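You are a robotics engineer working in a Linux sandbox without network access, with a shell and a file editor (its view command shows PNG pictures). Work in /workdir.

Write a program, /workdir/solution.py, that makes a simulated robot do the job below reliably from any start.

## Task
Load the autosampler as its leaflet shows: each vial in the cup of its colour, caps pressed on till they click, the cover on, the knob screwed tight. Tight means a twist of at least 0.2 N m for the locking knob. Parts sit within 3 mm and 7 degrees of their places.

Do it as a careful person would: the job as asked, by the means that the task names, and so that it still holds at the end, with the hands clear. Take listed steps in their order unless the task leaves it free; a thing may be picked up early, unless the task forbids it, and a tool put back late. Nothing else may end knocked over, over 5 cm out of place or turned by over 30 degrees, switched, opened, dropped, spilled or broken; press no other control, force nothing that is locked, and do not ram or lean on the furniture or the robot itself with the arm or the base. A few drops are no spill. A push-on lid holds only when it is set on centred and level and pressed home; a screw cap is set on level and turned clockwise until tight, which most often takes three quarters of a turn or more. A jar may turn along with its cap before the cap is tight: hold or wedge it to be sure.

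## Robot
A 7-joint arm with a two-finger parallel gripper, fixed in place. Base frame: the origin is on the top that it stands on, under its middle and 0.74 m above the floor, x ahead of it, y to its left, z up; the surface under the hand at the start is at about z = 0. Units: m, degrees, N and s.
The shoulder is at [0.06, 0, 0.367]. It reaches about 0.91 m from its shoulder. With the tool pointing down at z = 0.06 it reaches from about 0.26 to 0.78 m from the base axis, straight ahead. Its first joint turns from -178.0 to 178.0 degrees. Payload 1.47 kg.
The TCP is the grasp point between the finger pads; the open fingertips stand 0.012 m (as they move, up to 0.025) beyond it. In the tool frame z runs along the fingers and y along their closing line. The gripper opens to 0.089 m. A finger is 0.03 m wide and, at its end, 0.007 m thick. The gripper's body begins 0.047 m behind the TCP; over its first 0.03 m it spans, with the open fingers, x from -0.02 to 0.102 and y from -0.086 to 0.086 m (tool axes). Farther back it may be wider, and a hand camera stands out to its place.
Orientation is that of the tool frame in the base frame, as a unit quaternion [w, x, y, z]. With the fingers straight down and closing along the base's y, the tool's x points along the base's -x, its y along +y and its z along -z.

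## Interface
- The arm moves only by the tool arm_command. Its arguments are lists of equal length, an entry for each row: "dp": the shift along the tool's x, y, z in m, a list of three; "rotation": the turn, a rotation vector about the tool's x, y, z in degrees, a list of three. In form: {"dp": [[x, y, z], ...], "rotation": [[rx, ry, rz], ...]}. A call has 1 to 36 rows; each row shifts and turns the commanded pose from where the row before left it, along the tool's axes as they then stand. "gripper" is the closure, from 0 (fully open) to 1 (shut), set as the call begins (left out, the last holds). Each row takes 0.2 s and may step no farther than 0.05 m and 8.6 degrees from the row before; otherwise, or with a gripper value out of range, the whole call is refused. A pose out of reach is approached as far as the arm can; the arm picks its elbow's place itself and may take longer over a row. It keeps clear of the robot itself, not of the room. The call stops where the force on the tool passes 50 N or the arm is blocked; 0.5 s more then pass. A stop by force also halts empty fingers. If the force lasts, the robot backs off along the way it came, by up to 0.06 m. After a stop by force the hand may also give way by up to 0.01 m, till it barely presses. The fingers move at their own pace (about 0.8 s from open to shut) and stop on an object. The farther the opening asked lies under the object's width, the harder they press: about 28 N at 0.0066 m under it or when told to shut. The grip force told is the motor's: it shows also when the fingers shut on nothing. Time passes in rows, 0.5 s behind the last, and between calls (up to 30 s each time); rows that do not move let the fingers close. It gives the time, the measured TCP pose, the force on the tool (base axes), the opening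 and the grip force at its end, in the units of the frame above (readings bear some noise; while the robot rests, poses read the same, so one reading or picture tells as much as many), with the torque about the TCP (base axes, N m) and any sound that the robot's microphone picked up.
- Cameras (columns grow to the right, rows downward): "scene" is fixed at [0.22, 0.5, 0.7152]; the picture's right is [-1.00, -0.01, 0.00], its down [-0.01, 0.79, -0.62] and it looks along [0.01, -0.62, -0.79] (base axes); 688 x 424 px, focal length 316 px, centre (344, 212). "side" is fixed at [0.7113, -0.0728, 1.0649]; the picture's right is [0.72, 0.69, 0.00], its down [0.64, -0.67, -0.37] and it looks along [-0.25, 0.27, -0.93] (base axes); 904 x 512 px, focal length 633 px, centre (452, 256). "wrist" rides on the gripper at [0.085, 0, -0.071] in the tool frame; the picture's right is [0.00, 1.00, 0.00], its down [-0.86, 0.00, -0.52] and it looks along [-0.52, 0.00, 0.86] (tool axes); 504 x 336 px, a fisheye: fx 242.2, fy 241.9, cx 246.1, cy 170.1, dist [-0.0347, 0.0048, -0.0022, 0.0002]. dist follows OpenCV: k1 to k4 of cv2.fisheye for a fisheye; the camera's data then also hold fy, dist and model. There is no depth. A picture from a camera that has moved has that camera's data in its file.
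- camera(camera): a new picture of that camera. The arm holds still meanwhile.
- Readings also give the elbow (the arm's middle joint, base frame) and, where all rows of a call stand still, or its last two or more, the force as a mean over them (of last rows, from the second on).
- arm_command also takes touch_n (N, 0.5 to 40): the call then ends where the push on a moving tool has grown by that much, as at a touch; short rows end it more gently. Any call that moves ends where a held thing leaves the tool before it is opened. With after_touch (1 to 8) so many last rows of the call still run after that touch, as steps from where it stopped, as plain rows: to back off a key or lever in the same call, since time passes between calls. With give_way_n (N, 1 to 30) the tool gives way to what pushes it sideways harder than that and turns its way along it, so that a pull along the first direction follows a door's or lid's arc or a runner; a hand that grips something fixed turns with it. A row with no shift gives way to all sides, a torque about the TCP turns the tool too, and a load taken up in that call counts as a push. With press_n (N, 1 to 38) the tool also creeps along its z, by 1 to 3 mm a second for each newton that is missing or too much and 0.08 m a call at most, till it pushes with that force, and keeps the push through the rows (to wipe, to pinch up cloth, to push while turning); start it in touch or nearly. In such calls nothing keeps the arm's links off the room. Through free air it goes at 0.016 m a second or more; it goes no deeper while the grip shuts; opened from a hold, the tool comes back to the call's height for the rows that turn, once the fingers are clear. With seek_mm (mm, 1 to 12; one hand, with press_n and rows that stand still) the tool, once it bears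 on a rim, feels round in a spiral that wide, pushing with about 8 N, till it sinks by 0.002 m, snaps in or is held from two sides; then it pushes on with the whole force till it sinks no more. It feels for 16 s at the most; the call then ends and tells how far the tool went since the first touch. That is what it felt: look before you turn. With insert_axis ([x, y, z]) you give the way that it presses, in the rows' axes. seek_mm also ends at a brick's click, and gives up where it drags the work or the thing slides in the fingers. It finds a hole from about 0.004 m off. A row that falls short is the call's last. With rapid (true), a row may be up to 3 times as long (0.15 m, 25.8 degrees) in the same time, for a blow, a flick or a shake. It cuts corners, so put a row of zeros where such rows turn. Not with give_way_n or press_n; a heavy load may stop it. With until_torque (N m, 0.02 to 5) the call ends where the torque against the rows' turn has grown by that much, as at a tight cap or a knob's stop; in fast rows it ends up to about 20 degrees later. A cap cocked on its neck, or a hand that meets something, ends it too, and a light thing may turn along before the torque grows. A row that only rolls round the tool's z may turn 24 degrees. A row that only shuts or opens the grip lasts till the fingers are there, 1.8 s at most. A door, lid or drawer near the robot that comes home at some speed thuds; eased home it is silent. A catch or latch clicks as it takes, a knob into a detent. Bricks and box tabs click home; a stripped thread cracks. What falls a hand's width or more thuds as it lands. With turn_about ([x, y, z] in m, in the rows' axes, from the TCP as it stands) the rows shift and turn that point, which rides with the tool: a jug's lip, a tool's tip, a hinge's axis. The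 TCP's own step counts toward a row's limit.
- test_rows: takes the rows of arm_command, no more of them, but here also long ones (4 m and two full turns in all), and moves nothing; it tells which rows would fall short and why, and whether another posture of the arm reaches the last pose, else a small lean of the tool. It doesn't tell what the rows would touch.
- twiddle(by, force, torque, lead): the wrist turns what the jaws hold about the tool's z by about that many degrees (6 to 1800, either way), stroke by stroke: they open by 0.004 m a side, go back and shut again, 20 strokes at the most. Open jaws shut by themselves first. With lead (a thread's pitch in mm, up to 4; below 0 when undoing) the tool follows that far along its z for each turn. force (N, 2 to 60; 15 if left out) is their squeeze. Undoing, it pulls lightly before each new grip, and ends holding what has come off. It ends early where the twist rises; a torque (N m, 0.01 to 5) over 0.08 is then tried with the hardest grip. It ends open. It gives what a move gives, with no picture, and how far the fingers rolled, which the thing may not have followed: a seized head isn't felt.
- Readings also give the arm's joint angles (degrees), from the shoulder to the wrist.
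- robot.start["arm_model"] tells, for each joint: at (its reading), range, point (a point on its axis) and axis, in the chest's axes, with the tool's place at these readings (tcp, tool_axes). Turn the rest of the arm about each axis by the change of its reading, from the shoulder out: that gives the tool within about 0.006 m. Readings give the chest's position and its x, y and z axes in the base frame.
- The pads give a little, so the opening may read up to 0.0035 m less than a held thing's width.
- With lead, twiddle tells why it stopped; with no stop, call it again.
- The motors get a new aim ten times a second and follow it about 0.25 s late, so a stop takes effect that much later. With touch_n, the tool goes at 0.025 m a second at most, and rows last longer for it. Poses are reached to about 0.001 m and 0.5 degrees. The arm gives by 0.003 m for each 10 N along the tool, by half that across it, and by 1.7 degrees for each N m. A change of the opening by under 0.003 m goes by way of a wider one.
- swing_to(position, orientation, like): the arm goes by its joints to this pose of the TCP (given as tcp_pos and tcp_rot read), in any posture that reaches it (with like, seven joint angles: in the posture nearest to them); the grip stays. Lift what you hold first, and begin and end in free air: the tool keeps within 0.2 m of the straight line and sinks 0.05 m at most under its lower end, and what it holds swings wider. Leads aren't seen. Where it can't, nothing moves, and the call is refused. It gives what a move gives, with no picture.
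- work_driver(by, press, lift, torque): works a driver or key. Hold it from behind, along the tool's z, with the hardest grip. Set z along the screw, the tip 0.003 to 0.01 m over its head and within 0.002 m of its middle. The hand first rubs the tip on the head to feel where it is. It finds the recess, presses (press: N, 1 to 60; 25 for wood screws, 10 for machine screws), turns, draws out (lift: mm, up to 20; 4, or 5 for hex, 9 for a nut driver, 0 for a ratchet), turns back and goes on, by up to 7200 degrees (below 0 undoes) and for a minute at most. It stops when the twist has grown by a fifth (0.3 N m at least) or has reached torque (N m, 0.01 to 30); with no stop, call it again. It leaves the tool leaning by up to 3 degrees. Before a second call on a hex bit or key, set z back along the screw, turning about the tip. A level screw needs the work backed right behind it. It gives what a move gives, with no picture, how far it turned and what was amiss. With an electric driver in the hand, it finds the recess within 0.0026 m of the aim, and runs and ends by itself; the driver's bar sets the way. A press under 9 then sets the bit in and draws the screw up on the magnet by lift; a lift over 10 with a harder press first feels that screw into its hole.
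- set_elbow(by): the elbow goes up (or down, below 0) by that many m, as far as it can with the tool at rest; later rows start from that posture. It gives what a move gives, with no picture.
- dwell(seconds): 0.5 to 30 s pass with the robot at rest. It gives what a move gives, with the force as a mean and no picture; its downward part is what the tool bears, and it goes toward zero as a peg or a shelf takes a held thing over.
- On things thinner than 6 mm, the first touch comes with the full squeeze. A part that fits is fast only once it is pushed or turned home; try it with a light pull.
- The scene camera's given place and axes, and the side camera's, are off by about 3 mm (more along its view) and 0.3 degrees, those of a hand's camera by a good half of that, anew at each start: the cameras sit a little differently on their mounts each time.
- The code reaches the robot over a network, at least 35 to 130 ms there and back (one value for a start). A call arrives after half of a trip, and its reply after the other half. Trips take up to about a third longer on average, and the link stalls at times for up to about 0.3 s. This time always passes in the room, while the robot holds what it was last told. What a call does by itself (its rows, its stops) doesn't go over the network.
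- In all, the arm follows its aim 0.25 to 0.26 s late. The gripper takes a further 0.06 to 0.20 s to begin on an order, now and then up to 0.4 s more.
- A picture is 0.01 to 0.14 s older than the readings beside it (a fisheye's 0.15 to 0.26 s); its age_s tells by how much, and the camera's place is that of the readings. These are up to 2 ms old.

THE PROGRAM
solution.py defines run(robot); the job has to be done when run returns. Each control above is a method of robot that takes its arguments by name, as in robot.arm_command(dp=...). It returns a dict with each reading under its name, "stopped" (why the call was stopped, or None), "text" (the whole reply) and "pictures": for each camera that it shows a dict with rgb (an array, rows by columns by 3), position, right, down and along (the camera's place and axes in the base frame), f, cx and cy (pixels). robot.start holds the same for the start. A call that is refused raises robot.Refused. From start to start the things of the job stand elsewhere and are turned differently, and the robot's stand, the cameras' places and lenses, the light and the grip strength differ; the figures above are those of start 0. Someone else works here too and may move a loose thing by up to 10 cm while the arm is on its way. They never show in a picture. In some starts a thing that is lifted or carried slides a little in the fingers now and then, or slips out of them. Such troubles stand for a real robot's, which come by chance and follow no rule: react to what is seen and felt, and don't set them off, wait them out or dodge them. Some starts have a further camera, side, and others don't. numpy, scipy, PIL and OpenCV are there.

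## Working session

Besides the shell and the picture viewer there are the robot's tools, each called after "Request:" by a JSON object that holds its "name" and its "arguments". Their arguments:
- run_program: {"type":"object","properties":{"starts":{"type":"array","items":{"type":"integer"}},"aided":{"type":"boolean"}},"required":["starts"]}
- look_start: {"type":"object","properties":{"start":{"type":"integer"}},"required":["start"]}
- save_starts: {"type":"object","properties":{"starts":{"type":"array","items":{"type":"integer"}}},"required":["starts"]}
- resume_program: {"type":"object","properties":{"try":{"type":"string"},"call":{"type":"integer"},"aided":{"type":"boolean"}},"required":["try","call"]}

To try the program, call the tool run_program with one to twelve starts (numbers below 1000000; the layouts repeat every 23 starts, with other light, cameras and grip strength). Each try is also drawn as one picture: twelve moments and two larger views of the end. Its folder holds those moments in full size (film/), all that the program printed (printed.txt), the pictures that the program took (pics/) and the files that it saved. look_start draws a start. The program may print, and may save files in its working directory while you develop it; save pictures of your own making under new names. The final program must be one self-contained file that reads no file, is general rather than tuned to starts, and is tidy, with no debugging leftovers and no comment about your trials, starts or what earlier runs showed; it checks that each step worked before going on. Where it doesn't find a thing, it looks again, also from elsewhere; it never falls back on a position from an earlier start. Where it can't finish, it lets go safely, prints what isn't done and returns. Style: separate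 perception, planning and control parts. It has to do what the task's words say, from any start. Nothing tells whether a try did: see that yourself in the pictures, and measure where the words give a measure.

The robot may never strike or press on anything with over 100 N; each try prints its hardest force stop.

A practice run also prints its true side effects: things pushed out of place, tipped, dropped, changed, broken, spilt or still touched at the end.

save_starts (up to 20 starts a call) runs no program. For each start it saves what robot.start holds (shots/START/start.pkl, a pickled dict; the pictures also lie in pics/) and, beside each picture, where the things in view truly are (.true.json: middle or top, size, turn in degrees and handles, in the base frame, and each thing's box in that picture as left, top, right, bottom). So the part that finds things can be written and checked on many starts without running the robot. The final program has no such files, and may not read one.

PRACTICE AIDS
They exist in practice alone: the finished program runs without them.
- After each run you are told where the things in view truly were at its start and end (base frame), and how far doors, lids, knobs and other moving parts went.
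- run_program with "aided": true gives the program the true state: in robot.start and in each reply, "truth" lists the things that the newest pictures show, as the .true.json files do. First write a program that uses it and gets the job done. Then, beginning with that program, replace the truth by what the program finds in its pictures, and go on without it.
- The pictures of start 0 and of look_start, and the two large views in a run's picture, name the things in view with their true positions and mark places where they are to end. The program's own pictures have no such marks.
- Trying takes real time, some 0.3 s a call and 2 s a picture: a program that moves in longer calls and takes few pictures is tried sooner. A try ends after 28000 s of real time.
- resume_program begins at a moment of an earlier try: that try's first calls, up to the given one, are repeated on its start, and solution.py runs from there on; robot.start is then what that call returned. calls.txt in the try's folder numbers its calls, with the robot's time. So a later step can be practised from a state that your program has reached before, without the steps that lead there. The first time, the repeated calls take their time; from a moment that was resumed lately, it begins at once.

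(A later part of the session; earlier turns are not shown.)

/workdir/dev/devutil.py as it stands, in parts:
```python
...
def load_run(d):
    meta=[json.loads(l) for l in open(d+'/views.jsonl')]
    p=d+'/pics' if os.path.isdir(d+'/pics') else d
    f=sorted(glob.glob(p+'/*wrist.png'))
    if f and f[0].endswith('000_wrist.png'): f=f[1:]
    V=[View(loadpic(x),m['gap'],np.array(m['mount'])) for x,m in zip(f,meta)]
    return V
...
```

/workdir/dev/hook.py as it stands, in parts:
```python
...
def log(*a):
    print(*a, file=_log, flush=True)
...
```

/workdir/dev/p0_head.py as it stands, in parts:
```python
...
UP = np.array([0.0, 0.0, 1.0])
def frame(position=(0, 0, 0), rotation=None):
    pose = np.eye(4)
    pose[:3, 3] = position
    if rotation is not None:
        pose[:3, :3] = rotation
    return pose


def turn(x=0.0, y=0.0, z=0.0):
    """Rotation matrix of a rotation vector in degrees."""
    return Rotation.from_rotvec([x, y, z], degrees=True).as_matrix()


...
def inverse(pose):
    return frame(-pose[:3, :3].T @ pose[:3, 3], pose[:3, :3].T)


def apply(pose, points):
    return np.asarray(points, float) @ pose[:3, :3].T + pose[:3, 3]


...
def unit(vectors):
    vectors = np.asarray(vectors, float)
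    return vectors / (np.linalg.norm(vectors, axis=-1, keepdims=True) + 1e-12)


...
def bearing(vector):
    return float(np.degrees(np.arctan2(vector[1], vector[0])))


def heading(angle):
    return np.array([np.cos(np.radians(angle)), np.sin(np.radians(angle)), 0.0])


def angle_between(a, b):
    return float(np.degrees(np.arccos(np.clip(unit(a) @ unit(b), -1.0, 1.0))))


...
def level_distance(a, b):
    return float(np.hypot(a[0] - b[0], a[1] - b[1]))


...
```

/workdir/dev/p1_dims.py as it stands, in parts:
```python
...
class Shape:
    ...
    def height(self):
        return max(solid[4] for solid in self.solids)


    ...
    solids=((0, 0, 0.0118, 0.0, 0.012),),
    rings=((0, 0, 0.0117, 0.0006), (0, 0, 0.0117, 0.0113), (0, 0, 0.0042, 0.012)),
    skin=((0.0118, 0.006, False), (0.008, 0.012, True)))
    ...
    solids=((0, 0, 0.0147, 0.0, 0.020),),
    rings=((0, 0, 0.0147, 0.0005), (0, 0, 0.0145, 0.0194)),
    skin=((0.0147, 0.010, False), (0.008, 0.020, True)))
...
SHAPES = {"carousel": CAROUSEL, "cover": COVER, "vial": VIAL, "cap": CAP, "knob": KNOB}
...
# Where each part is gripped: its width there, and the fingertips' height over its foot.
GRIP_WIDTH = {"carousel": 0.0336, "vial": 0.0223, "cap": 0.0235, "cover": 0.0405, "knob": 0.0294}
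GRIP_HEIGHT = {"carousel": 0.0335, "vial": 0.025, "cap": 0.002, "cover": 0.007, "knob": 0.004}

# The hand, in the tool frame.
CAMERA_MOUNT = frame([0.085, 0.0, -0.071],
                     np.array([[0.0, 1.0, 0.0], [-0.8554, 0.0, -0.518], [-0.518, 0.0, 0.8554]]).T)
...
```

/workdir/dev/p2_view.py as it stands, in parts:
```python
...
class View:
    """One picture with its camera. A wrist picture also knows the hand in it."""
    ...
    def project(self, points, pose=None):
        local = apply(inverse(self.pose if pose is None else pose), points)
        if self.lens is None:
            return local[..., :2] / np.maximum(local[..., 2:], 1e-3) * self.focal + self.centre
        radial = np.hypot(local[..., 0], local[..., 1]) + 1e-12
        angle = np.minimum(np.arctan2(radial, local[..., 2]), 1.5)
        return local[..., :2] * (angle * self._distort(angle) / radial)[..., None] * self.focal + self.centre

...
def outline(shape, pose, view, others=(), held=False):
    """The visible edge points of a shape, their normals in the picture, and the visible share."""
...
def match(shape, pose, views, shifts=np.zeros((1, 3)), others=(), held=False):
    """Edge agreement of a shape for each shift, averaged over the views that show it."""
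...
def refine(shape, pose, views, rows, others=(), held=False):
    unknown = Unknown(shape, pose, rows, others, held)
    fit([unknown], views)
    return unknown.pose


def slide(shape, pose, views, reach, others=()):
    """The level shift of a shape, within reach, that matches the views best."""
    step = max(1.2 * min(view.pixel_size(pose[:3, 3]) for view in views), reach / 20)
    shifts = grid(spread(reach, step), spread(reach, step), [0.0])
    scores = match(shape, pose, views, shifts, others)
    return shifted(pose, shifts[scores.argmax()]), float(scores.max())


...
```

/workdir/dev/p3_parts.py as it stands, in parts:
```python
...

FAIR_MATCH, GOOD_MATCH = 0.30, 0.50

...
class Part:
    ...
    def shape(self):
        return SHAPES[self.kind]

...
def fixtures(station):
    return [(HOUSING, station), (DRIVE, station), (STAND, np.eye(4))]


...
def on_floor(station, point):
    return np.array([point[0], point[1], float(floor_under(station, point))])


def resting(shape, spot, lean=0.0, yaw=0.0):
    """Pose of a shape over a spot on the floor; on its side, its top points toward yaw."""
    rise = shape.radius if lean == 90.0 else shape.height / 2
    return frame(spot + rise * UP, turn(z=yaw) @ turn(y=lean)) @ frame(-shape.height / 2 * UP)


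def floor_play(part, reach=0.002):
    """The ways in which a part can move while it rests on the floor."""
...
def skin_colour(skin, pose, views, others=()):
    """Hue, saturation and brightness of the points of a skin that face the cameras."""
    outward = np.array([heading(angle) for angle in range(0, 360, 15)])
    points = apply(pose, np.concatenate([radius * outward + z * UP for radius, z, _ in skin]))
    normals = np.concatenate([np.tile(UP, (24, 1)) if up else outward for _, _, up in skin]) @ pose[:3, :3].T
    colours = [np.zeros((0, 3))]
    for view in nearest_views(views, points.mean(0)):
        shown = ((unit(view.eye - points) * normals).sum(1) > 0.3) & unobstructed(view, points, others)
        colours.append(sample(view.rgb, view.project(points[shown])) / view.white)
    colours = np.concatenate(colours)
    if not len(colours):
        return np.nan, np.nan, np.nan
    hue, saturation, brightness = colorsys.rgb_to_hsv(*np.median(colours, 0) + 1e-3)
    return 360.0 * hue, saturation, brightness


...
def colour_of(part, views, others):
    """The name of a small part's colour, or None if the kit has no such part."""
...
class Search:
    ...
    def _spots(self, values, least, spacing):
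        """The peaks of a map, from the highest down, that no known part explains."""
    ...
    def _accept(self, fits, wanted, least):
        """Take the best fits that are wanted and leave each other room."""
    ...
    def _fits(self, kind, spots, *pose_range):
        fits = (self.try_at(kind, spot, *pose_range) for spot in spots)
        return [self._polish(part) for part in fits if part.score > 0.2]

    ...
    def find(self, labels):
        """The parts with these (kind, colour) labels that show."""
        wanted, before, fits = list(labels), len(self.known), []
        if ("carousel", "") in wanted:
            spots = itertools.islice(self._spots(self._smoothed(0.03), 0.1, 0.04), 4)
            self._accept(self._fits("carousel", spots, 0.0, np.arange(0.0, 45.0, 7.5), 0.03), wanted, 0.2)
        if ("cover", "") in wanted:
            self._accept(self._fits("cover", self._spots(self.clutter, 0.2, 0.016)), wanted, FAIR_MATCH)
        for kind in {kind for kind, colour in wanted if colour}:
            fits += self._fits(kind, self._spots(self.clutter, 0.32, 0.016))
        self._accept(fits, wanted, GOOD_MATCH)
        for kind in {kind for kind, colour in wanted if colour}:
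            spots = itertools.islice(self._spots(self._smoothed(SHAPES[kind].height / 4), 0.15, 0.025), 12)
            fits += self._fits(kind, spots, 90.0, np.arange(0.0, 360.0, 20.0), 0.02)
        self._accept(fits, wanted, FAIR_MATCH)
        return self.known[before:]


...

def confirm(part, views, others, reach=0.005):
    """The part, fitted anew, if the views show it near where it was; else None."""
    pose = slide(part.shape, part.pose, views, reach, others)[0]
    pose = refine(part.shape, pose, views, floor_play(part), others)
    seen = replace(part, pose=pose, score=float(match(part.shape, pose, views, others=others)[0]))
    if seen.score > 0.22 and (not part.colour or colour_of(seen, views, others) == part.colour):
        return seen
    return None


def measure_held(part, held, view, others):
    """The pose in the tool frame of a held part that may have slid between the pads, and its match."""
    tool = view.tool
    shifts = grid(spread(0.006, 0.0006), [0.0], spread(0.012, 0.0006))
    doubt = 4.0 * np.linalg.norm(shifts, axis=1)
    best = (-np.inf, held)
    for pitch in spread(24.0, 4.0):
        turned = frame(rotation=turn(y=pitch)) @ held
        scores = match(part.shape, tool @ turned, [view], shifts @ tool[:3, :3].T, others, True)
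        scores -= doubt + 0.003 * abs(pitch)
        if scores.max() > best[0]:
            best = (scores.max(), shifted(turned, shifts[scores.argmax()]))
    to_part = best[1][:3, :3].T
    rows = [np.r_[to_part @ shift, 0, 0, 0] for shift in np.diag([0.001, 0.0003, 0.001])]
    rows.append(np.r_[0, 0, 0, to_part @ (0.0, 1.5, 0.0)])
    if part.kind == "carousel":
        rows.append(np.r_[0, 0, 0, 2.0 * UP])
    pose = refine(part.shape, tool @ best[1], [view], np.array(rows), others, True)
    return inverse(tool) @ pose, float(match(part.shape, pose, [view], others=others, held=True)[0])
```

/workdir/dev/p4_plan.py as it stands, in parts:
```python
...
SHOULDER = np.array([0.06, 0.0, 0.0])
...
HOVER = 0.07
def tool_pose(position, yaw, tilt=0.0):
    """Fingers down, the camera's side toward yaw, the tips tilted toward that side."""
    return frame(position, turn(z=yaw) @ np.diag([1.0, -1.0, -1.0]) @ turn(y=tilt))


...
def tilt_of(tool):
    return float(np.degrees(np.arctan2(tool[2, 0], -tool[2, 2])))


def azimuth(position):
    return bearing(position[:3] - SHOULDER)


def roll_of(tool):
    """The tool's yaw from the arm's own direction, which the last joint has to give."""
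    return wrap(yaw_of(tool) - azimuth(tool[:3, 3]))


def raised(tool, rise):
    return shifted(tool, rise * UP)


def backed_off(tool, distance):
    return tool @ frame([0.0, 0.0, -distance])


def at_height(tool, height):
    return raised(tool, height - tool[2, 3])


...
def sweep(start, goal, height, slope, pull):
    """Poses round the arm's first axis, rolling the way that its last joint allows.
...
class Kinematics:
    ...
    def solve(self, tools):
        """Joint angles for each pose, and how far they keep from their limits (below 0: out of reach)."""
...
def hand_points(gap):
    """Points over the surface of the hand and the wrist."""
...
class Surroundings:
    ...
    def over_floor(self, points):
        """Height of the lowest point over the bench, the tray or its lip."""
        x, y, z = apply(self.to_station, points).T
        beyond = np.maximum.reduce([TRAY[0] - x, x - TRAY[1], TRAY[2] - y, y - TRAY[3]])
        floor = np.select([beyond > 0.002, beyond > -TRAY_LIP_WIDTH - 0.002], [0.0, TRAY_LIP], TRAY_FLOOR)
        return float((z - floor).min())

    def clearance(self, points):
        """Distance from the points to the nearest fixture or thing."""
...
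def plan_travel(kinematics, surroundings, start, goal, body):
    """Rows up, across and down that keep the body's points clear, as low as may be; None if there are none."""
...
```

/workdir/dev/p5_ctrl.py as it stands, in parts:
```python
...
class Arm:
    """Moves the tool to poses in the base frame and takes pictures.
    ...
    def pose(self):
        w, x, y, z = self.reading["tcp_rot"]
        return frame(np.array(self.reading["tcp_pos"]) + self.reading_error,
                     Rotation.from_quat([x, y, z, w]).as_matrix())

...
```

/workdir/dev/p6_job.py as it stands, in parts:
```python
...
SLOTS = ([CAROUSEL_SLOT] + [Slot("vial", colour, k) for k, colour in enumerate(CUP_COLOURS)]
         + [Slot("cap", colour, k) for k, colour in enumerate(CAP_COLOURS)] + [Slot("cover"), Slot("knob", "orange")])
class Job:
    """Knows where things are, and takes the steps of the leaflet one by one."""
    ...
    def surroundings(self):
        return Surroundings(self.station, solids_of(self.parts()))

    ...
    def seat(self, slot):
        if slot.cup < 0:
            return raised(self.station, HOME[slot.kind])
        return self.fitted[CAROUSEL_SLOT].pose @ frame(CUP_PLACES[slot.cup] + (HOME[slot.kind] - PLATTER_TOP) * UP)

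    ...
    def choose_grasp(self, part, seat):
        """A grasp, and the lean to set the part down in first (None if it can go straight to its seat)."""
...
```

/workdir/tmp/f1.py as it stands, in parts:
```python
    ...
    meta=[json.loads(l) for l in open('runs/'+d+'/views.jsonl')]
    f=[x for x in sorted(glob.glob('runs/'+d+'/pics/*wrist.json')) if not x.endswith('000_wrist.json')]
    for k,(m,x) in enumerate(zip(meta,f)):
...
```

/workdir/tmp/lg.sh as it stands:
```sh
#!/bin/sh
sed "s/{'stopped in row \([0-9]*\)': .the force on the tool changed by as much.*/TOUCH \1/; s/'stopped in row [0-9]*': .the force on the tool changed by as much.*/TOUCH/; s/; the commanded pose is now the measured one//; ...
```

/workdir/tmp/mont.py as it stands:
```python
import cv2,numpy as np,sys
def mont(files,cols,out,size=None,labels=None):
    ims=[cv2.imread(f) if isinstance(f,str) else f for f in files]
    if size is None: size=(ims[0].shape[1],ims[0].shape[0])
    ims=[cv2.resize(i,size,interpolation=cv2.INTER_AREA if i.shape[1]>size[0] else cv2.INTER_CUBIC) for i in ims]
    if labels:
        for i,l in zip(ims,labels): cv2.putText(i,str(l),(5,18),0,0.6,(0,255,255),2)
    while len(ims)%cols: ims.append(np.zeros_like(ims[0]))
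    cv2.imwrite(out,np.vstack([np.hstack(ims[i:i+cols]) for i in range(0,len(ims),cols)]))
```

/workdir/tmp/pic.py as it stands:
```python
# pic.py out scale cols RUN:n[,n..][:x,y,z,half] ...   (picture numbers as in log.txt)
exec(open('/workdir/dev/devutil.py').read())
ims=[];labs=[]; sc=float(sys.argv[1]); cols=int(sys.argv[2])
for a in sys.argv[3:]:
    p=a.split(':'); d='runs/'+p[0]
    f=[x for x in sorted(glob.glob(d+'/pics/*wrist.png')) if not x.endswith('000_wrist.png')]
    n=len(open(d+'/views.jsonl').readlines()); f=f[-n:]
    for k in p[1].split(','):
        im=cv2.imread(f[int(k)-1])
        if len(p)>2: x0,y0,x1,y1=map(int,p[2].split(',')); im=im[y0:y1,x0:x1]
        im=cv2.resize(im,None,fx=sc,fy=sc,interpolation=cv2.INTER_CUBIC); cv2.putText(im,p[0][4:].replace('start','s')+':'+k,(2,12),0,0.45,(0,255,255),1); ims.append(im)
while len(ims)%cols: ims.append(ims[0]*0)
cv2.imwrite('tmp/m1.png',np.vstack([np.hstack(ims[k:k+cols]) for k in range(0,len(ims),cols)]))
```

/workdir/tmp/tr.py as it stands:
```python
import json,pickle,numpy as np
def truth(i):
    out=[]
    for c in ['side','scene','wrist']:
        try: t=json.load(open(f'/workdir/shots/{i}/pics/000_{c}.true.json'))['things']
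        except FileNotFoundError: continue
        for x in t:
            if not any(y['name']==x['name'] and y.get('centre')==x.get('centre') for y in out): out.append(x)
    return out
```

```bash
cd /workdir && cat > tmp/f3.py <<'E'
exec(open('/workdir/dev/devutil.py').read())
R=pickle.load(open('tmp/scene.pkl','rb'))
class Rb: pass
i=2
rb=Rb(); rb.start=pickle.load(open(f'shots/{i}/start.pkl','rb'))
j=Job.__new__(Job); j.arm=Arm(rb); j.station,_,P=R[i]; j.loose=[Part(*p) for p in P]; j.fitted={}; j.carried=None
part=[p for p in j.loose if p.kind=='carousel'][0]
tool,lean=j.choose_grasp(part,j.seat(SLOTS[0])); goal=backed_off(tool,HOVER)
print(goal[:3,3],roll_of(goal),tilt_of(goal),lean)
K=j.arm.kinematics;S=j.surroundings(); body=hand_points(0.051)[::3]
p=np.array([.1091,-.1948,.2345]); start=tool_pose(p,azimuth(p)-45,-10)
print('start',S.clearance(apply(start,body)),K.solve([start]),K.solve([goal,at_height(goal,0.3),raised(goal,0.03)])[1])
def slack(tools):
    points=np.concatenate([apply(t,body) for t in tools]); return min(S.over_floor(points)-0.06,S.clearance(points),0.022)
print([round(slack([raised(goal,d)]),3) for d in np.arange(0,.2,.015)])
print([round(slack([raised(start,d)]),3) for d in np.arange(0,.2,.015)])
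for pull,h,s in itertools.product((0,1),(0,0.23),(1,5)):
    a=sweep(start,goal,h,s,pull); print(pull,h,s,round(slack(a),3),np.round(K.solve(a)[1]))
print(plan_travel(K,S,start,goal,body) is None)
E
OMP_NUM_THREADS=1 python3 tmp/f3.py
```

```text
[ 0.7577 -0.1497  0.134 ] -2.8916723082108433 0.0 None
start 0.07474985883350489 (array([[-82.3616, -45.2995,  -0.    , 168.3951,   6.8501,  64.9196,  35.1558]]), array([12.6049])) [ 9.2738 -1.      7.9374]
[0.022, 0.022, 0.022, 0.022, 0.022, 0.022, 0.022, 0.022, 0.022, 0.022, 0.022, 0.022, 0.022, 0.022]
[0.022, 0.022, 0.022, 0.022, 0.022, 0.022, 0.022, 0.022, 0.022, 0.022, 0.022, 0.022, 0.022, 0.022]
0 0 1 -0.029 [13. 15. 17. 20. 22. 25. 28. 31. 34. 37. 40. 43. 47. 50. 54. 57. 61. 65. 69. 73. 69. 65. 60. 55. 50. 44. 37. 30. 21.  9.]
0 0 5 -0.029 [13. 15. 17. 20. 22. 25. 28. 31. 34. 37. 40. 43. 47. 50. 54. 57. 61. 65. 69. 73. 69. 65. 60. 55. 50. 44. 37. 30. 21.  9.]
0 0.23 1 -0.003 [13. 15. 18. 20. 23. 26. 29. 32. 36. 39. 42. 45. 49. 52. 56. 60. 63. 67. 71. 71. 66. 62. 57. 52. 46. 40. 35. 29. 21.  9.]
0 0.23 5 -0.003 [13. 15. 18. 20. 23. 26. 29. 32. 36. 39. 42. 45. 49. 52. 56. 60. 63. 67. 71. 71. 66. 62. 57. 52. 46. 40. 33. 25. 15.  9.]
1 0 1 -0.054 [13. 22. 31. 39. 46. 51. 51. 50. 50. 49. 49. 49. 48. 48. 47. 47. 47. 46. 46. 45. 45. 45. 44. 44. 43. 51. 62. 69. 48.  9.]
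1 0 5 -0.054 [13. 22. 31. 39. 46. 51. 51. 50. 50. 49. 49. 49. 48. 48. 47. 47. 47. 46. 46. 45. 45. 45. 44. 44. 43. 51. 62. 69. 48.  9.]
1 0.23 1 -0.054 [13. 22. 31. 40. 47. 52. 52. 51. 51. 51. 51. 50. 50. 50. 50. 49. 49. 49. 49. 48. 48. 48. 47. 47. 47. 54. 64. 68. 48.  9.]
1 0.23 5 -0.054 [13. 22. 31. 40. 47. 52. 52. 51. 51. 51. 51. 50. 50. 50. 50. 49. 49. 49. 49. 48. 48. 48. 47. 47. 47. 54. 65. 66. 44.  9.]
True
```

```bash
cd /workdir && cat >> tmp/f3.py <<'E'
print('station',j.station[:3,3],bearing(j.station[:2,0]))
for pull,h,s in itertools.product((0,1),(0.29,),(1,2,5)):
    a=sweep(start,goal,h,s,pull); print(pull,h,s,[int(1e3*slack([t])) for t in a],np.round(K.solve(a)[1])[-8:])
n=tool_pose(SHOULDER+0.42*heading(azimuth(goal[:3,3]))+0.28*UP,azimuth(goal[:3,3]))
print(plan_travel(K,S,start,n,body) is None,plan_travel(K,S,n,goal,body) is None)
E
OMP_NUM_THREADS=1 python3 tmp/f3.py | tail -8
```

```text
station [ 0.4997 -0.1243  0.    ] 179.90363446457968
0 0.29 1 [22, 22, 22, 22, 22, 22, 22, 22, 22, 22, 22, 18, 16, 15, 15, 18, 22, 22, 22, 22, 22, 22, 22, 22, 22, 22, 22, 22, 22, 22] [52. 47. 44. 40. 35. 29. 21.  9.]
0 0.29 2 [22, 22, 22, 22, 22, 22, 22, 22, 22, 22, 22, 18, 16, 15, 15, 18, 22, 22, 22, 22, 22, 22, 22, 22, 22, 22, 22, 22, 22, 22] [52. 46. 40. 34. 27. 25. 19.  9.]
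0 0.29 5 [22, 22, 22, 22, 22, 22, 22, 22, 22, 22, 22, 18, 16, 15, 15, 18, 22, 22, 22, 22, 22, 22, 22, 22, 22, 22, 22, 22, 22, 22] [52. 46. 40. 34. 26. 17. 10.  9.]
1 0.29 1 [22, 22, 22, -9, -38, -54, -46, -38, -29, -19, -10, 0, 10, 22, 22, 22, 22, 22, 22, 22, 22, 22, 22, 22, 22, 22, 22, 22, 22, 22] [52. 51. 49. 54. 64. 68. 48.  9.]
1 0.29 2 [22, 22, 22, -9, -38, -54, -46, -38, -29, -19, -10, 0, 10, 22, 22, 22, 22, 22, 22, 22, 22, 22, 22, 22, 22, 22, 22, 22, 22, 22] [52. 52. 52. 59. 69. 65. 47.  9.]
1 0.29 5 [22, 22, 22, -9, -38, -54, -46, -38, -29, -19, -10, 0, 10, 22, 22, 22, 22, 22, 22, 22, 22, 22, 22, 22, 22, 22, 22, 22, 22, 22] [52. 52. 52. 59. 70. 61. 42.  9.]
False False
```

```bash
cd /workdir && cat > tmp/f4.py <<'E'
# true slides of held parts and true moves of loose parts
exec(open('/workdir/dev/devutil.py').read())
for d in sys.argv[1:]:
    meta=[json.loads(l) for l in open(d+'/views.jsonl')]
    f=[x for x in sorted(glob.glob(d+'/pics/*wrist.json')) if not x.endswith('000_wrist.json')][-len(meta):]
    prev=None; out=[]; n=0; last=None
    for k,(m,x) in enumerate(zip(meta,f)):
        if not m['truth']: continue
        p=json.load(open(x)); p['rgb']=np.zeros((2,2,3)); t=View(p,m['gap']).tool
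        cur=None
        for o in m['truth']:
            if 'centre' not in o: continue
            l=apply(inverse(t),o['centre'])
            if abs(l[1])<0.004 and abs(l[0])<0.03 and 0<l[2]<0.05 and m['gap']<(0.028 if o['size'][0]<0.06 else 0.043) and (cur is None or l[2]<cur[1][2]): cur=(o['name'],l,o['tilt'])
        if cur and prev and cur[0]==prev[0]:
            n+=1
            if np.linalg.norm(cur[1]-prev[1])>0.0019 or abs(cur[2]-prev[2])>2: out.append(f'p{k+1} {cur[0]} d{np.round((cur[1]-prev[1])*1e3,1)} tilt {prev[2]}->{cur[2]}')
        prev=cur
        if last:
            gone=[o for o in last if 'centre' in o and o['centre'][2]<0.045 and not any('centre' in q and np.linalg.norm(np.subtract(q['centre'],o['centre']))<0.005 for q in m['truth'])]
            new=[o for o in m['truth'] if 'centre' in o and o['centre'][2]<0.045 and not any('centre' in q and np.linalg.norm(np.subtract(q['centre'],o['centre']))<0.005 for q in last)]
            for g in gone:
                for q in new:
                    if g['name']==q['name'] and level_distance(g['centre'],q['centre'])<0.12 and len(last)==len(m['truth']): out.append(f"p{k+1} MOVED {g['name']} {level_distance(g['centre'],q['centre'])*1e3:.0f}mm tilt{q['tilt']}")
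        last=m['truth']
    print(d[5:],n,'carries;','; '.join(out))
E
OMP_NUM_THREADS=1 python3 tmp/f4.py runs/019_start0 runs/020_start*
```

```text
019_start0 16 carries; p62 snap cap d[-0.4  0.2 -2.9] tilt 1->3
020_start1 2 carries; 
020_start2 0 carries; 
020_start21 3 carries; 
020_start3 22 carries; p18 vial carousel d[2.5 0.9 4.2] tilt 0->0; p49 snap cap d[-0.2  1.  -2.2] tilt 0->1; p63 MOVED snap cap 59mm tilt0
020_start4 7 carries; p23 vial carousel d[ 0.7 -0.2  7. ] tilt 0->0
020_start5 16 carries; 
020_start6 7 carries; 
020_start7 16 carries; 
```

```bash
cd /workdir && for r in 019_start0 020_start5 020_start7; do sh tmp/lg.sh runs/$r 420 | sed -n '/SLOT cover/,$p' | grep -v picture | sed -n '7,14p;22,33p'; echo; done; tail -12 runs/020_start7/calls.txt | cut -c1-200
```

```text
 #295 675.3 n1 {'gripper': 1.0} -> [646.1 350.6 38.1] r7 t0.1 F [0.2 0.2 0.1] g41.8/28 q3=-11 
 #297 681.3 n26 -> [451.2 324.4 183.8] r-1 t0.4 F [ 0.4 0.1 -0.5] g41.8/28 q3=-13 
held cover was [-0.5 0.4 32.1] d [-0.4 0. 0.5] rot [-0. -0.5 -0. ] score 0.76
 #299 682.7 n3 -> [451.1 324.6 180.6] r-1 t0.4 F [ 0.1 -0. -0.7] g41.8/27 q3=-13 
 #300 685.3 n11 {'touch_n': 3.0} -> [450.8 325.5 146.2] r-2 t0.4 F [-0.1 -0.1 0.4] g41.8/28 q3=-14 TOUCH 10
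 #301 686.2 n1 {'gripper': 0.433} -> [450.7 325.5 146.1] r-2 t0.4 F [0. 0.2 0.3] g49.9/0 q3=-14 
 #302 688.6 n9 -> [450.1 325.6 191.4] r-2 t0.4 F [-0.1 -0. -0. ] g49.9/0 q3=-15 
SLOT orange knob
 #312 709.9 n3 -> [450.9 325.9 177.3] r-2 t0.7 F [0. 0.1 0. ] g29.4/28 q3=-14 
 #313 711.4 n8 {'touch_n': 3.0} -> [450.9 325.4 167.7] r-2 t0.8 F [0.4 0. 1.5] g29.4/28 q3=-17 TOUCH 5
 #314 774.3 twidd n0 {'by': 1800, 'torque': 0.3, 'lead': 1.25} -> [451.3 325.8 165.2] r168 t-0.8 F [-0.1 -0.1 0.2] g44.4/0 q3=-40 {'fingers rolled': 1090.0, 'strokes': 7}
 #315 775.4 n3 -> [451.3 325.8 165.2] r168 t-0.8 F [0.3 0.1 0.1] g44.4/0 q3=-40 
 #316 836.1 twidd n0 {'by': 1800, 'torque': 0.3, 'lead': 1.25} -> [450.9 325.4 162.8] r168 t-0.8 F [0. 0.2 0.1] g44.4/0 q3=-40 {'fingers rolled': 900.0, 'strokes': 6}
 #317 837.3 n3 -> [450.9 325.4 162.7] r168 t-0.8 F [ 0.3 -0.2 -0.2] g44.4/0 q3=-40 
 #318 869.4 twidd n0 {'by': 1800, 'torque': 0.3, 'lead': 1.25} -> [450.8 325.5 162.3] r-20 t0.5 F [ 0.1 -0. 0. ] g44.4/0 q3=-4 {'fingers rolled': 184.0, 'strokes': 4, 'stopped': 'the twist at the wrist rose to the torque asked for'}
 #319 871.9 n10 -> [450.7 325.5 213. ] r-20 t0.5 F [ 0.1 -0.2 -0.2] g44.4/0 q3=-4 
 #320 876.2 n18 -> [437.7 340.7 217.6] r-93 t0.1 F [ 0. 0.1 -0.1] g44.4/0 q3=-11 
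 #322 881.1 n21 -> [435.4 312.4 218. ] r-0 t0.1 F [ 0.1 -0.2 -0.3] g44.4/0 q3=-1 

 #299 642.9 n26 -> [451. 374.8 182.7] r-7 t-0.7 F [ 0.5 0.2 -1.3] g41.7/28 q3=16 
held cover was [ 0.6 0.4 30.7] d [-0.3 0. 0.5] rot [-0. -0.5 -0. ] score 0.69
 before 0.67
 #301 644.5 n4 -> [450.9 375.1 179.3] r-7 t-0.7 F [ 0.3 -0.3 -1.1] g41.7/28 q3=16 
 #302 646.9 n11 {'touch_n': 3.0} -> [450.2 374.4 147.5] r-7 t-0.7 F [ 0.3 -0.3 -0.6] g41.7/27 q3=15 TOUCH 9
 #303 648.5 n5 {'touch_n': 7.0} -> [450.9 374.5 144.8] r-7 t-0.5 F [-1.8 -2. 5. ] g41.7/28 q3=15 
 #304 650.4 n1 {'gripper': 0.433} -> [451. 374.5 144.8] r-7 t-0.7 F [-0.1 -0.2 0.1] g50.9/0 q3=15 
 #305 652.8 n9 -> [451.3 374.5 186.9] r-7 t-0.7 F [-0. -0.3 0. ] g50.9/0 q3=16 
 #314 675.3 n9 {'touch_n': 2.0} -> [642. 112.7 32.5] r4 t36.9 F [-0.9 -0.6 0.8] g29.3/28 q3=-1 TOUCH 8
 #315 676.5 n1 {'gripper': 0.557} -> [641.9 112.7 32.4] r4 t36.9 F [ 0. -0. 0.4] g39.5/0 q3=-1 
 #316 678.9 n9 -> [642.2 113. 77.5] r4 t36.9 F [ 0.3 -0.1 0.1] g39.5/0 q3=0 
 #317 680.0 n1 {'gripper': 0.479} -> [642.2 113. 77.4] r4 t36.9 F [ 0. -0. -0.1] g46.4/0 q3=0 
 #318 684.8 n21 -> [650.3 114.7 98.5] r-4 t-0.2 F [-0.2 0.4 -0.2] g46.4/0 q3=5 
 #320 686.9 n7 -> [650.4 114.9 73.6] r-4 t-0.2 F [0. 0.2 0.2] g46.4/0 q3=4 
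 #321 690.1 n13 {'touch_n': 4.0} -> [650.8 114.2 28.1] r-4 t-0.2 F [ 0.1 -0. -0. ] g46.4/0 q3=4 
 #322 691.3 n1 {'gripper': 1.0} -> [650.8 114.3 28.2] r-4 t-0.2 F [-0.2 -0.2 0. ] g29.6/28 q3=4 
 #324 698.3 n30 -> [452.5 374.9 180. ] r1 t-0.4 F [ 0.2 -0.2 -0.4] g29.6/28 q3=19 
held orange knob was [-0.5 0.1 28.3] d [-0.8 0.1 1.2] rot [-0. 3.7 -0. ] score 0.44
 before 0.35
 #326 699.7 n3 -> [452. 375.2 175.9] r1 t-0.4 F [ 0.1 -0.1 -0.2] g29.6/27 q3=19 

 #285 642.8 n36 -> [ 491. -229. 205.9] r42 t0.4 F [-0.4 -0.5 -0.1] g38.8/23 q3=-29 
 #286 645.0 n8 -> [ 499.4 -225.7 181.9] r49 t0.3 F [ 0.2 0.2 -0.9] g38.8/22 q3=-26 
held cover was [-0.4 0.3 30.2] d [-0.2 0. 0.4] rot [ 0. -0.5 0. ] score 0.72
 before 0.7
 #288 646.6 n3 -> [ 500.2 -225.3 178.4] r49 t0.3 F [-0.1 0. -1. ] g38.8/23 q3=-26 
 #289 649.0 n11 {'touch_n': 3.0} -> [ 499.8 -225.1 145.8] r49 t0.3 F [-2.1 -1.4 -1. ] g38.8/23 q3=-24 TOUCH 9
 #290 650.1 n1 {'gripper': 0.433} -> [ 500.5 -224.7 146. ] r49 t0.3 F [-0.1 -0.3 -0.5] g50.4/0 q3=-24 
 #291 652.5 n9 -> [ 500.3 -224.8 191.3] r49 t0.3 F [-0. -0.2 0.1] g50.4/0 q3=-26 
 #300 675.4 n9 {'touch_n': 2.0} -> [ 281.1 -267.4 38. ] r5 t-14.6 F [-0.4 0.2 0.9] g29.6/23 q3=-33 TOUCH 8
 #301 676.6 n1 {'gripper': 0.557} -> [ 281.1 -267.4 37.9] r5 t-14.6 F [0. 0.2 0.2] g38.7/0 q3=-33 
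 #302 679.0 n9 -> [ 279.7 -266.4 81.6] r5 t-14.6 F [ 0.2 -0. -0.1] g38.7/0 q3=-40 
 #303 680.1 n1 {'gripper': 0.479} -> [ 279.7 -266.4 81.6] r5 t-14.6 F [ 0.1 0.2 -0. ] g46.1/0 q3=-40 
 #304 681.1 set_e n0 {'by': 0.2} -> [ 279.9 -266.3 81.6] r5 t-14.6 F [0.3 0. 1.2] g46.1/0 q3=-32 {'out of reach, approached as far as the arm can': 'row 1'}
 #305 685.2 n17 -> [ 279.8 -266.9 104.8] r-2 t0.1 F [-0.4 0.2 -0.1] g46.1/0 q3=-36 
 #307 687.4 n7 -> [ 280.4 -266. 79.2] r-2 t0.1 F [ 0.3 -0.2 0.2] g46.1/0 q3=-27 
 #308 690.7 n13 {'touch_n': 4.0} -> [ 280.5 -267. 35.5] r-2 t0.1 F [ 0.2 -0.3 0.1] g46.1/0 q3=-13 
 #309 692.6 n1 {'gripper': 1.0} -> [ 280.5 -266.9 35.5] r-2 t0.1 F [ 0.2 -0. 0. ] g29.4/22 q3=-13 
 #311 699.1 n27 -> [ 501. -226.6 180.5] r-3 t0.2 F [-0.2 -0.2 -0.1] g29.4/23 q3=-29 
held orange knob was [-1.1 0. 29.4] d [-0.3 0. 0.8] rot [-0. 4.2 0. ] score 0.70
 before 0.67

315 703.3 s arm_command
316 766.0 s twiddle
317 767.2 s arm_command
318 826.5 s twiddle
319 827.8 s arm_command
320 852.7 s twiddle
321 855.3 s arm_command
322 856.7 s set_elbow
323 860.7 s arm_command
324 860.9 s camera
325 865.8 s arm_command
326 866.0 s camera
```

```bash
cd /workdir && for r in 020_start5 020_start7; do sh tmp/lg.sh runs/$r 420 | tail -16 | grep -v picture | head -10; echo; done; python3 tmp/pic.py 1 3 020_start7:76,77,78,79,80 020_start5:79
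```

```text
held orange knob was [-0.5 0.1 28.3] d [-0.8 0.1 1.2] rot [-0. 3.7 -0. ] score 0.44
 before 0.35
 #326 699.7 n3 -> [452. 375.2 175.9] r1 t-0.4 F [ 0.1 -0.1 -0.2] g29.6/27 q3=19 
 #327 701.0 n8 {'touch_n': 3.0} -> [451.7 375.2 170.3] r1 t-0.3 F [-0.9 -0.7 0.4] g29.6/28 q3=19 TOUCH 4
 #328 702.3 n6 {'touch_n': 7.0} -> [451.4 375.1 167.3] r1 t-0.4 F [-0.1 -1.2 0.9] g29.6/28 q3=18 TOUCH 3
 #329 765.4 twidd n0 {'by': 1800, 'torque': 0.3, 'lead': 1.25} -> [451.6 375.1 163.8] r171 t0.5 F [-0.1 -0.1 -0.2] g44.4/0 q3=-29 {'fingers rolled': 1090.0, 'strokes': 7}
 #330 766.6 n3 -> [451.6 375.1 163.8] r171 t0.5 F [-0. -0.4 0.1] g44.4/0 q3=-29 
 #331 826.4 twidd n0 {'by': 1800, 'torque': 0.3, 'lead': 1.25} -> [450.9 374.5 160.2] r170 t-0.1 F [-0. 0.2 0.1] g44.4/0 q3=-29 {'fingers rolled': 900.0, 'strokes': 6}
 #332 827.6 n3 -> [450.7 374.1 163.2] r170 t-0.0 F [-0.2 -0.1 0.1] g44.4/0 q3=-29 
 #333 860.1 twidd n0 {'by': 1800, 'torque': 0.3, 'lead': 1.25} -> [451.3 375. 162.6] r-22 t0.2 F [ 0. 0.1 -0. ] g44.4/0 q3=4 {'fingers rolled': 183.0, 'strokes': 4, 'stopped': 'the twist at the wrist rose to the torque asked for'}

held orange knob was [-1.1 0. 29.4] d [-0.3 0. 0.8] rot [-0. 4.2 0. ] score 0.70
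 before 0.67
 #313 700.6 n3 -> [ 501.1 -227.1 176.8] r-3 t0.2 F [ 0.4 0.1 -0.2] g29.4/22 q3=-29 
 #314 701.9 n8 {'touch_n': 3.0} -> [ 501.3 -226.5 172. ] r-3 t0.1 F [-0.7 -0.5 0.3] g29.4/23 q3=-29 TOUCH 3
 #315 703.3 n7 {'touch_n': 7.0} -> [ 500.9 -226.2 168.7] r-3 t0.1 F [-1.6 0.8 0.1] g29.4/23 q3=-28 TOUCH 3
 #316 766.0 twidd n0 {'by': 1800, 'torque': 0.3, 'lead': 1.25} -> [ 500. -225.8 164.3] r166 t0.1 F [-0. -0.3 -0.2] g44.3/0 q3=-50 {'fingers rolled': 1090.0, 'strokes': 7}
 #317 767.2 n3 -> [ 500. -225.8 164.3] r166 t0.1 F [ 0.1 -0.2 0.2] g44.3/0 q3=-50 
 #318 826.5 twidd n0 {'by': 1800, 'torque': 0.3, 'lead': 1.25} -> [ 499.5 -226.1 160.1] r165 t-0.3 F [-0. 0.3 0.3] g44.3/0 q3=-46 {'fingers rolled': 900.0, 'strokes': 6}
 #319 827.8 n3 -> [ 499.5 -225.7 164.1] r165 t-0.3 F [ 0.1 0. -0. ] g44.3/0 q3=-47 
 #320 852.7 twidd n0 {'by': 1800, 'torque': 0.3, 'lead': 1.25} -> [ 500.4 -226.1 163.8] r-148 t-0.8 F [ 0.1 -0. -0.1] g44.3/0 q3=-38 {'fingers rolled': 191.0, 'strokes': 3, 'stopped': 'the twist at the wrist rose to the torque asked for'}
```

View /workdir/tmp/m1.png

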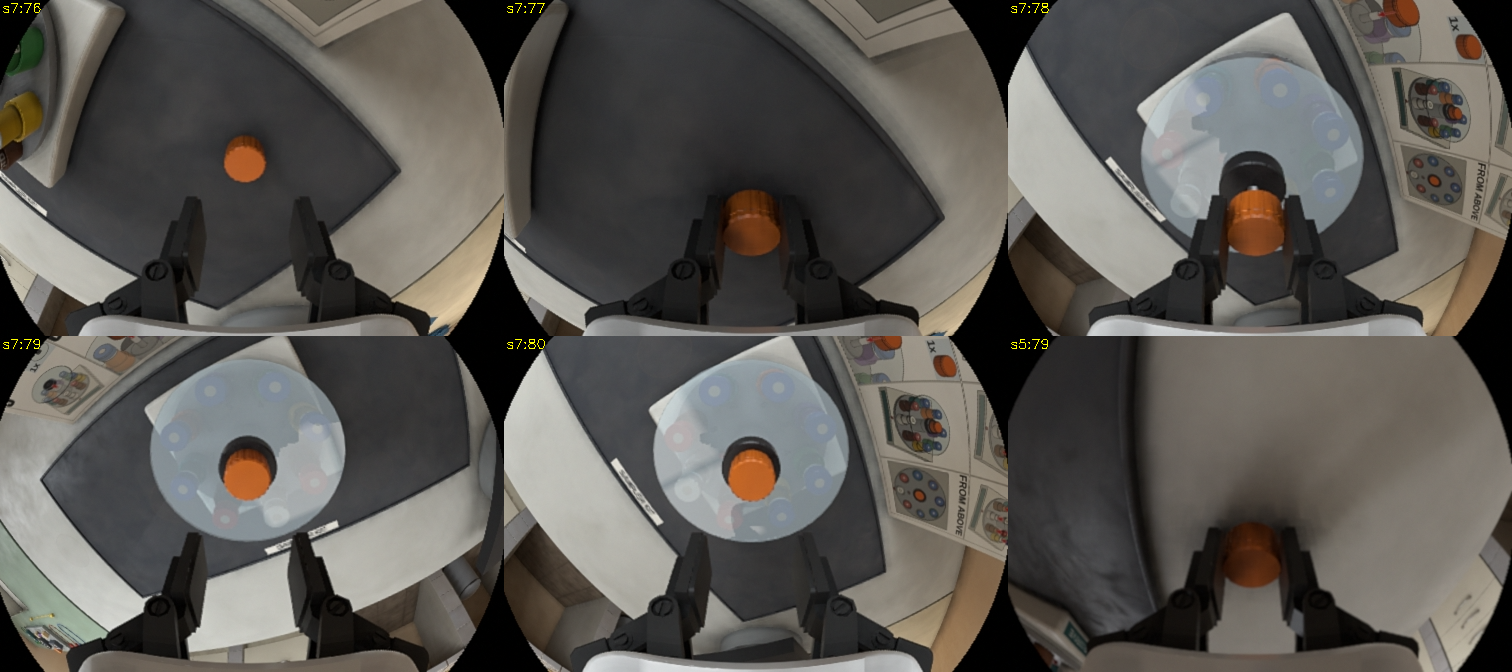

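```bash
cd /workdir && cat > tmp/f5.py <<'E'
exec(open('/workdir/dev/devutil.py').read())
V=load_run('runs/020_start3')
def crop(v,p,h=28,s=4):
    c=v.project(np.array(p)).astype(int); im=np.clip(v.rgb,0,255).astype(np.uint8)[...,::-1]
    im=cv2.copyMakeBorder(im,h,h,h,h,0)[c[1]:c[1]+2*h,c[0]:c[0]+2*h]
    return cv2.resize(im,None,fx=s,fy=s,interpolation=cv2.INTER_CUBIC)
ims=[crop(V[k-1],[-0.006,0.357,0.006]) for k in (80,81,82,83)]
import re
for d in ['020_start3','020_start5','020_start7','019_start0']:
    V=load_run('runs/'+d); L=open('runs/'+d+'/log.txt').read()
    for s in ('white cap','red cap at cup 2'):
        seg=L.split('SLOT '+s)[1]; n=[int(x) for x in re.findall(r'picture (\d+)',seg)[:2]]
        ims.append(crop(V[n[0]-1],apply(V[n[0]-1].tool,[0,0,0.092])))
cv2.imwrite('tmp/m1.png',np.vstack([np.hstack(ims[k:k+6]) for k in range(0,12,6)]))
E
OMP_NUM_THREADS=1 python3 tmp/f5.py
```

```text
(no output)
```

View /workdir/tmp/m1.png

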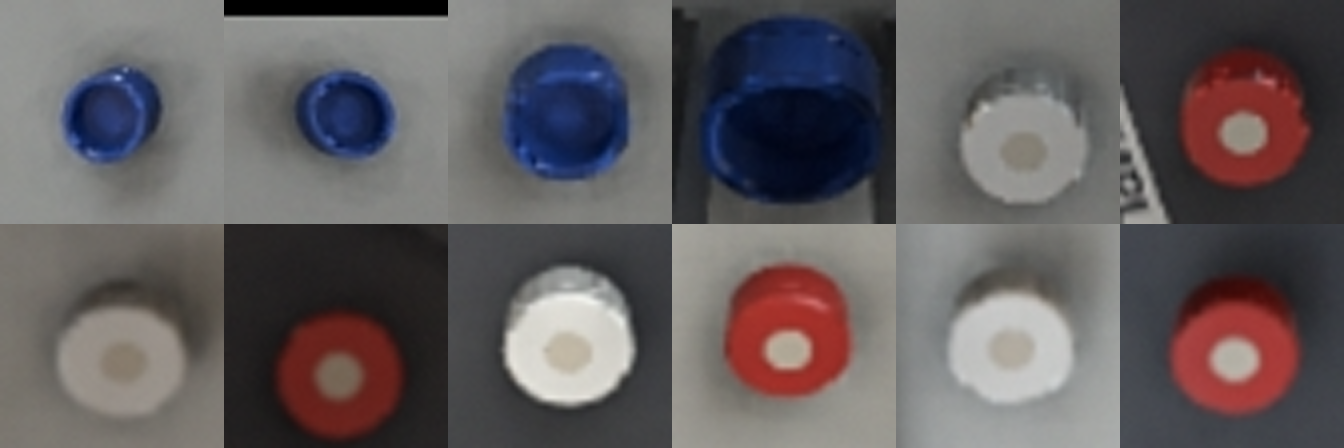

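```bash
cd /workdir && python3 - <<'E'
import re
def sub(path,a,b):
    s=open(path).read(); assert s.count(a)==1,(path,a,s.count(a)); open(path,'w').write(s.replace(a,b))
p='dev/p1_dims.py'
sub(p,"rings=((0, 0, 0.0117, 0.0006), (0, 0, 0.0117, 0.0113), (0, 0, 0.0042, 0.012)),",
      "rings=((0, 0, 0.0117, 0.00065), (0, 0, 0.0117, 0.01135), (0, 0, 0.0042, 0.012), (0, 0, 0.0093, 0.0)),")
sub(p,"rings=((0, 0, 0.0147, 0.0005), (0, 0, 0.0145, 0.0194)),",
      "rings=((0, 0, 0.0146, 0.00055), (0, 0, 0.0146, 0.01945), (0, 0, 0.0042, 0.0)),")
sub(p,'''GRIP_WIDTH = {"carousel": 0.0336,''','''GRIP_WIDTH = {"carousel": 0.0323,''')
sub(p,'''"cover": 0.007, "knob": 0.004}
''','''"cover": 0.007, "knob": 0.004}
# The hubs of the carousel and the cover are held steadily only across these directions.
HUB_FLATS = np.arange(22.5, 360.0, 45.0)
''')
p='dev/p3_parts.py'
sub(p,"(unit(view.eye - points) * normals).sum(1) > 0.3)","(unit(view.eye - points) * normals).sum(1) > 0.35)")
sub(p,'''            self._accept(self._fits("cover", self._spots(self.clutter, 0.2, 0.016)), wanted, FAIR_MATCH)''',
'''            spots = self._spots(self.clutter, 0.2, 0.016)
            self._accept(self._fits("cover", spots, 0.0, [bearing(self.station[:3, 0])]), wanted, FAIR_MATCH)''')
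s=open(p).read()
a=s.index("def confirm("); b=s.index("def measure_held(")
s=s[:a]+'''def refit(part, pose, views, others, reach):
    """The part, fitted near a pose at the same height."""
    seen = replace(part, pose=slide(part.shape, pose, views, reach, others)[0])
    seen.pose = refine(part.shape, seen.pose, views, floor_play(seen), others)
    seen.score = float(match(part.shape, seen.pose, views, others=others)[0])
    return seen


def right_way_round(part, view, others):
    """The part as fitted or end over end, whichever explains more edges."""
    def support(seen):
        return (seen.score - FAIR_MATCH) * len(outline(seen.shape, seen.pose, view, others)[0])

    other = refit(part, part.pose @ frame(part.shape.height * UP, turn(x=180.0)), [view], others, 0.004)
    return other if support(other) > support(part) + 1.0 else part


def confirm(part, view, others, reach=0.005):
    """The part, fitted anew, if the view shows it near where it was; else None."""
    seen = refit(part, part.pose, [view], others, reach)
    if not part.colour:
        return seen if seen.score > FAIR_MATCH else None
    seen = right_way_round(seen, view, others)
    side_shows = 25.0 < angle_between(view.eye - seen.middle, seen.pose[:3, 2]) < 155.0
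    colour = colour_of(seen, [view], others) if side_shows or part.kind != "vial" else None
    return seen if seen.score > CLOSE_MATCH and colour in (None, part.colour) else None


'''+s[b:]
s=s.replace("FAIR_MATCH, GOOD_MATCH = 0.30, 0.50","FAIR_MATCH, CLOSE_MATCH, GOOD_MATCH = 0.30, 0.38, 0.50")
open(p,'w').write(s)
E
cat > tmp/f6.py <<'E'
# confirm() on the hover pictures of earlier runs, with the true pose as the guess
exec(open('/workdir/dev/devutil.py').read())
import re
R=pickle.load(open('tmp/scene.pkl','rb'))
for d in sys.argv[1:]:
    V=load_run(d); meta=[json.loads(l) for l in open(d+'/views.jsonl')]; L=open(d+'/log.txt').read()
    st=R[int(d.split('start')[1])%23][0]; out=[]
    for seg in L.split('SLOT ')[1:]:
        w=seg.split('\n')[0].split()
        if len(w)<2: continue
        for n in map(int,re.findall(r'picture (\d+)',seg)):
            v=V[n-1]; t=v.tool; aim=apply(t,[0,0,0.095])
            if not 0.028<v.gap<0.05 or t[2,3]>0.13: continue
            c=[o for o in meta[n-1]['truth'] if 'centre' in o and level_distance(o['centre'],aim)<0.025 and o['centre'][2]<0.04]
            sh=SHAPES[w[1]]; spot=on_floor(st,c[0]['centre'] if c else aim)
            part=Part(w[1],resting(sh,spot),1.0,w[0]); oth=fixtures(st)
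            a=refit(part,part.pose,[v],oth,0.005); b=refit(part,a.pose@frame(sh.height*UP,turn(x=180.)),[v],oth,0.004)
            sup=lambda s:(s.score-FAIR_MATCH)*len(outline(sh,s.pose,v,oth)[0])
            ang=angle_between(v.eye-a.middle,UP); col=colour_of(a,[v],oth)
            out.append('%d %s%s%s %.2f f%+.0f'%(n,w[0][:3],w[1][0],'' if c or w[1]=='knob' else '?',a.score,sup(b)-sup(a))+('' if col==w[0] else ' !%s@%.0f'%(col,ang))+('' if confirm(part,v,oth) else ' NO'))
    print(d[5:],'; '.join(out))
E
OMP_NUM_THREADS=1 python3 tmp/f6.py runs/019_start0 runs/020_start*
```

```text
019_start0 21 whiv 0.50 f+15; 24 brov 0.68 f+6; 27 yelv 0.85 f+13; 30 grev 0.64 f+15; 33 purv 0.64 f+8; 36 orav 0.66 f+2 NO; 39 teav 0.69 f+11; 42 brov 0.70 f+11; 45 whic 0.76 f-1; 48 redc 0.92 f+5; 51 bluc 0.90 f+2; 54 bluc 0.90 f+7; 57 bluc 0.90 f+5; 60 bluc 0.89 f+4; 63 bluc? 0.07 f-5 !white@10 NO; 65 bluc? 0.89 f+6; 68 redc? 0.01 f-5 !white@9 NO; 70 redc? 0.92 f+4; 76 orak 0.89 f+2; 77 orak 0.78 f-2
020_start1 21 whiv 0.85 f+6 !None@7; 24 whiv? 0.47 f+1; 25 whiv 0.73 f+7 !purple@32 NO; 28 whiv 0.78 f+8 !purple@29 NO; 31 whiv 0.30 f-9 !None@32 NO; 32 whiv 0.30 f-9 !None@32 NO; 33 whiv 0.31 f-10 !None@33 NO
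020_start2 
020_start21 21 whiv 0.85 f+12; 24 brov 0.73 f+8; 27 yelv 0.84 f+11 !None@13; 40 yelv 0.85 f+13 !None@13; 53 yelv 0.84 f+13 !None@14; 66 yelv 0.83 f+15 !None@13
020_start3 21 whiv 0.83 f+14 !None@21; 23 whiv 0.71 f+5; 26 brov 0.64 f+13; 29 yelv 0.76 f+4; 32 grev 0.74 f+9; 35 purv 0.73 f+11; 38 orav 0.81 f-2; 41 teav 0.83 f+7; 44 brov 0.80 f+9; 47 whic 0.68 f-7; 50 redc? 0.87 f-2; 53 bluc 0.88 f-2; 56 bluc? 0.88 f-4; 59 bluc 0.87 f-4; 62 bluc 0.88 f+4; 63 bluc 0.92 f+0; 78 bluc 0.88 f+10; 82 bluc 0.72 f+11; 87 bluc 0.77 f+15; 92 bluc 0.78 f+18; 93 bluc 0.80 f+18
020_start4 26 whiv 0.56 f+12; 29 brov 0.80 f+10; 32 yelv 0.75 f+10; 35 grev 0.89 f+19 !None@2; 48 grev 0.89 f+17 !None@2; 61 grev 0.91 f+17 !None@1; 74 grev 0.90 f+17 !None@1
020_start5 21 whiv 0.69 f+3; 24 brov 0.67 f+6; 27 yelv 0.82 f+11; 30 grev 0.55 f+18; 33 purv 0.75 f+12; 36 orav 0.81 f+12; 39 teav 0.59 f+16; 42 brov 0.54 f+9; 45 whic 0.83 f-1; 48 redc? 0.96 f-3; 50 redc? 0.91 f+5; 53 bluc 0.88 f+2; 56 bluc? 0.89 f-1; 59 bluc 0.91 f+5; 62 bluc 0.93 f+7; 65 bluc 0.93 f+3; 67 bluc 0.92 f+6; 70 redc 0.92 f+5; 76 orak 0.92 f+0; 77 orak 0.04 f-9 !None@16 NO; 78 orak 0.91 f+1; 79 orak 0.66 f-5
020_start6 21 whiv 0.60 f+9; 24 brov 0.67 f+9; 27 yelv 0.84 f+14; 30 grev 0.69 f+12; 33 purv 0.73 f+7; 36 orav 0.73 f+6 NO; 39 teav 0.93 f+20 !None@1; 52 teav 0.94 f+19 !None@1; 65 teav 0.91 f+20 !None@1; 78 teav 0.92 f+20 !None@1
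020_start7 21 whiv 0.77 f+10; 24 brov 0.69 f+11; 27 yelv 0.70 f+8; 30 grev 0.81 f+13; 33 purv 0.70 f+8; 36 orav 0.82 f+12 NO; 39 teav 0.73 f+5; 42 brov 0.80 f+8; 45 whic 0.94 f-3; 48 redc? 0.92 f+4; 50 redc? 0.91 f+5; 53 bluc 0.92 f+2; 56 bluc? 0.91 f+5; 59 bluc 0.92 f+7; 62 bluc 0.90 f-0; 65 bluc 0.91 f+4; 68 redc 0.92 f+1; 74 orak 0.92 f+0; 75 orak 0.40 f-8 !None@62; 76 orak 0.91 f+2; 77 orak 0.77 f+0
```

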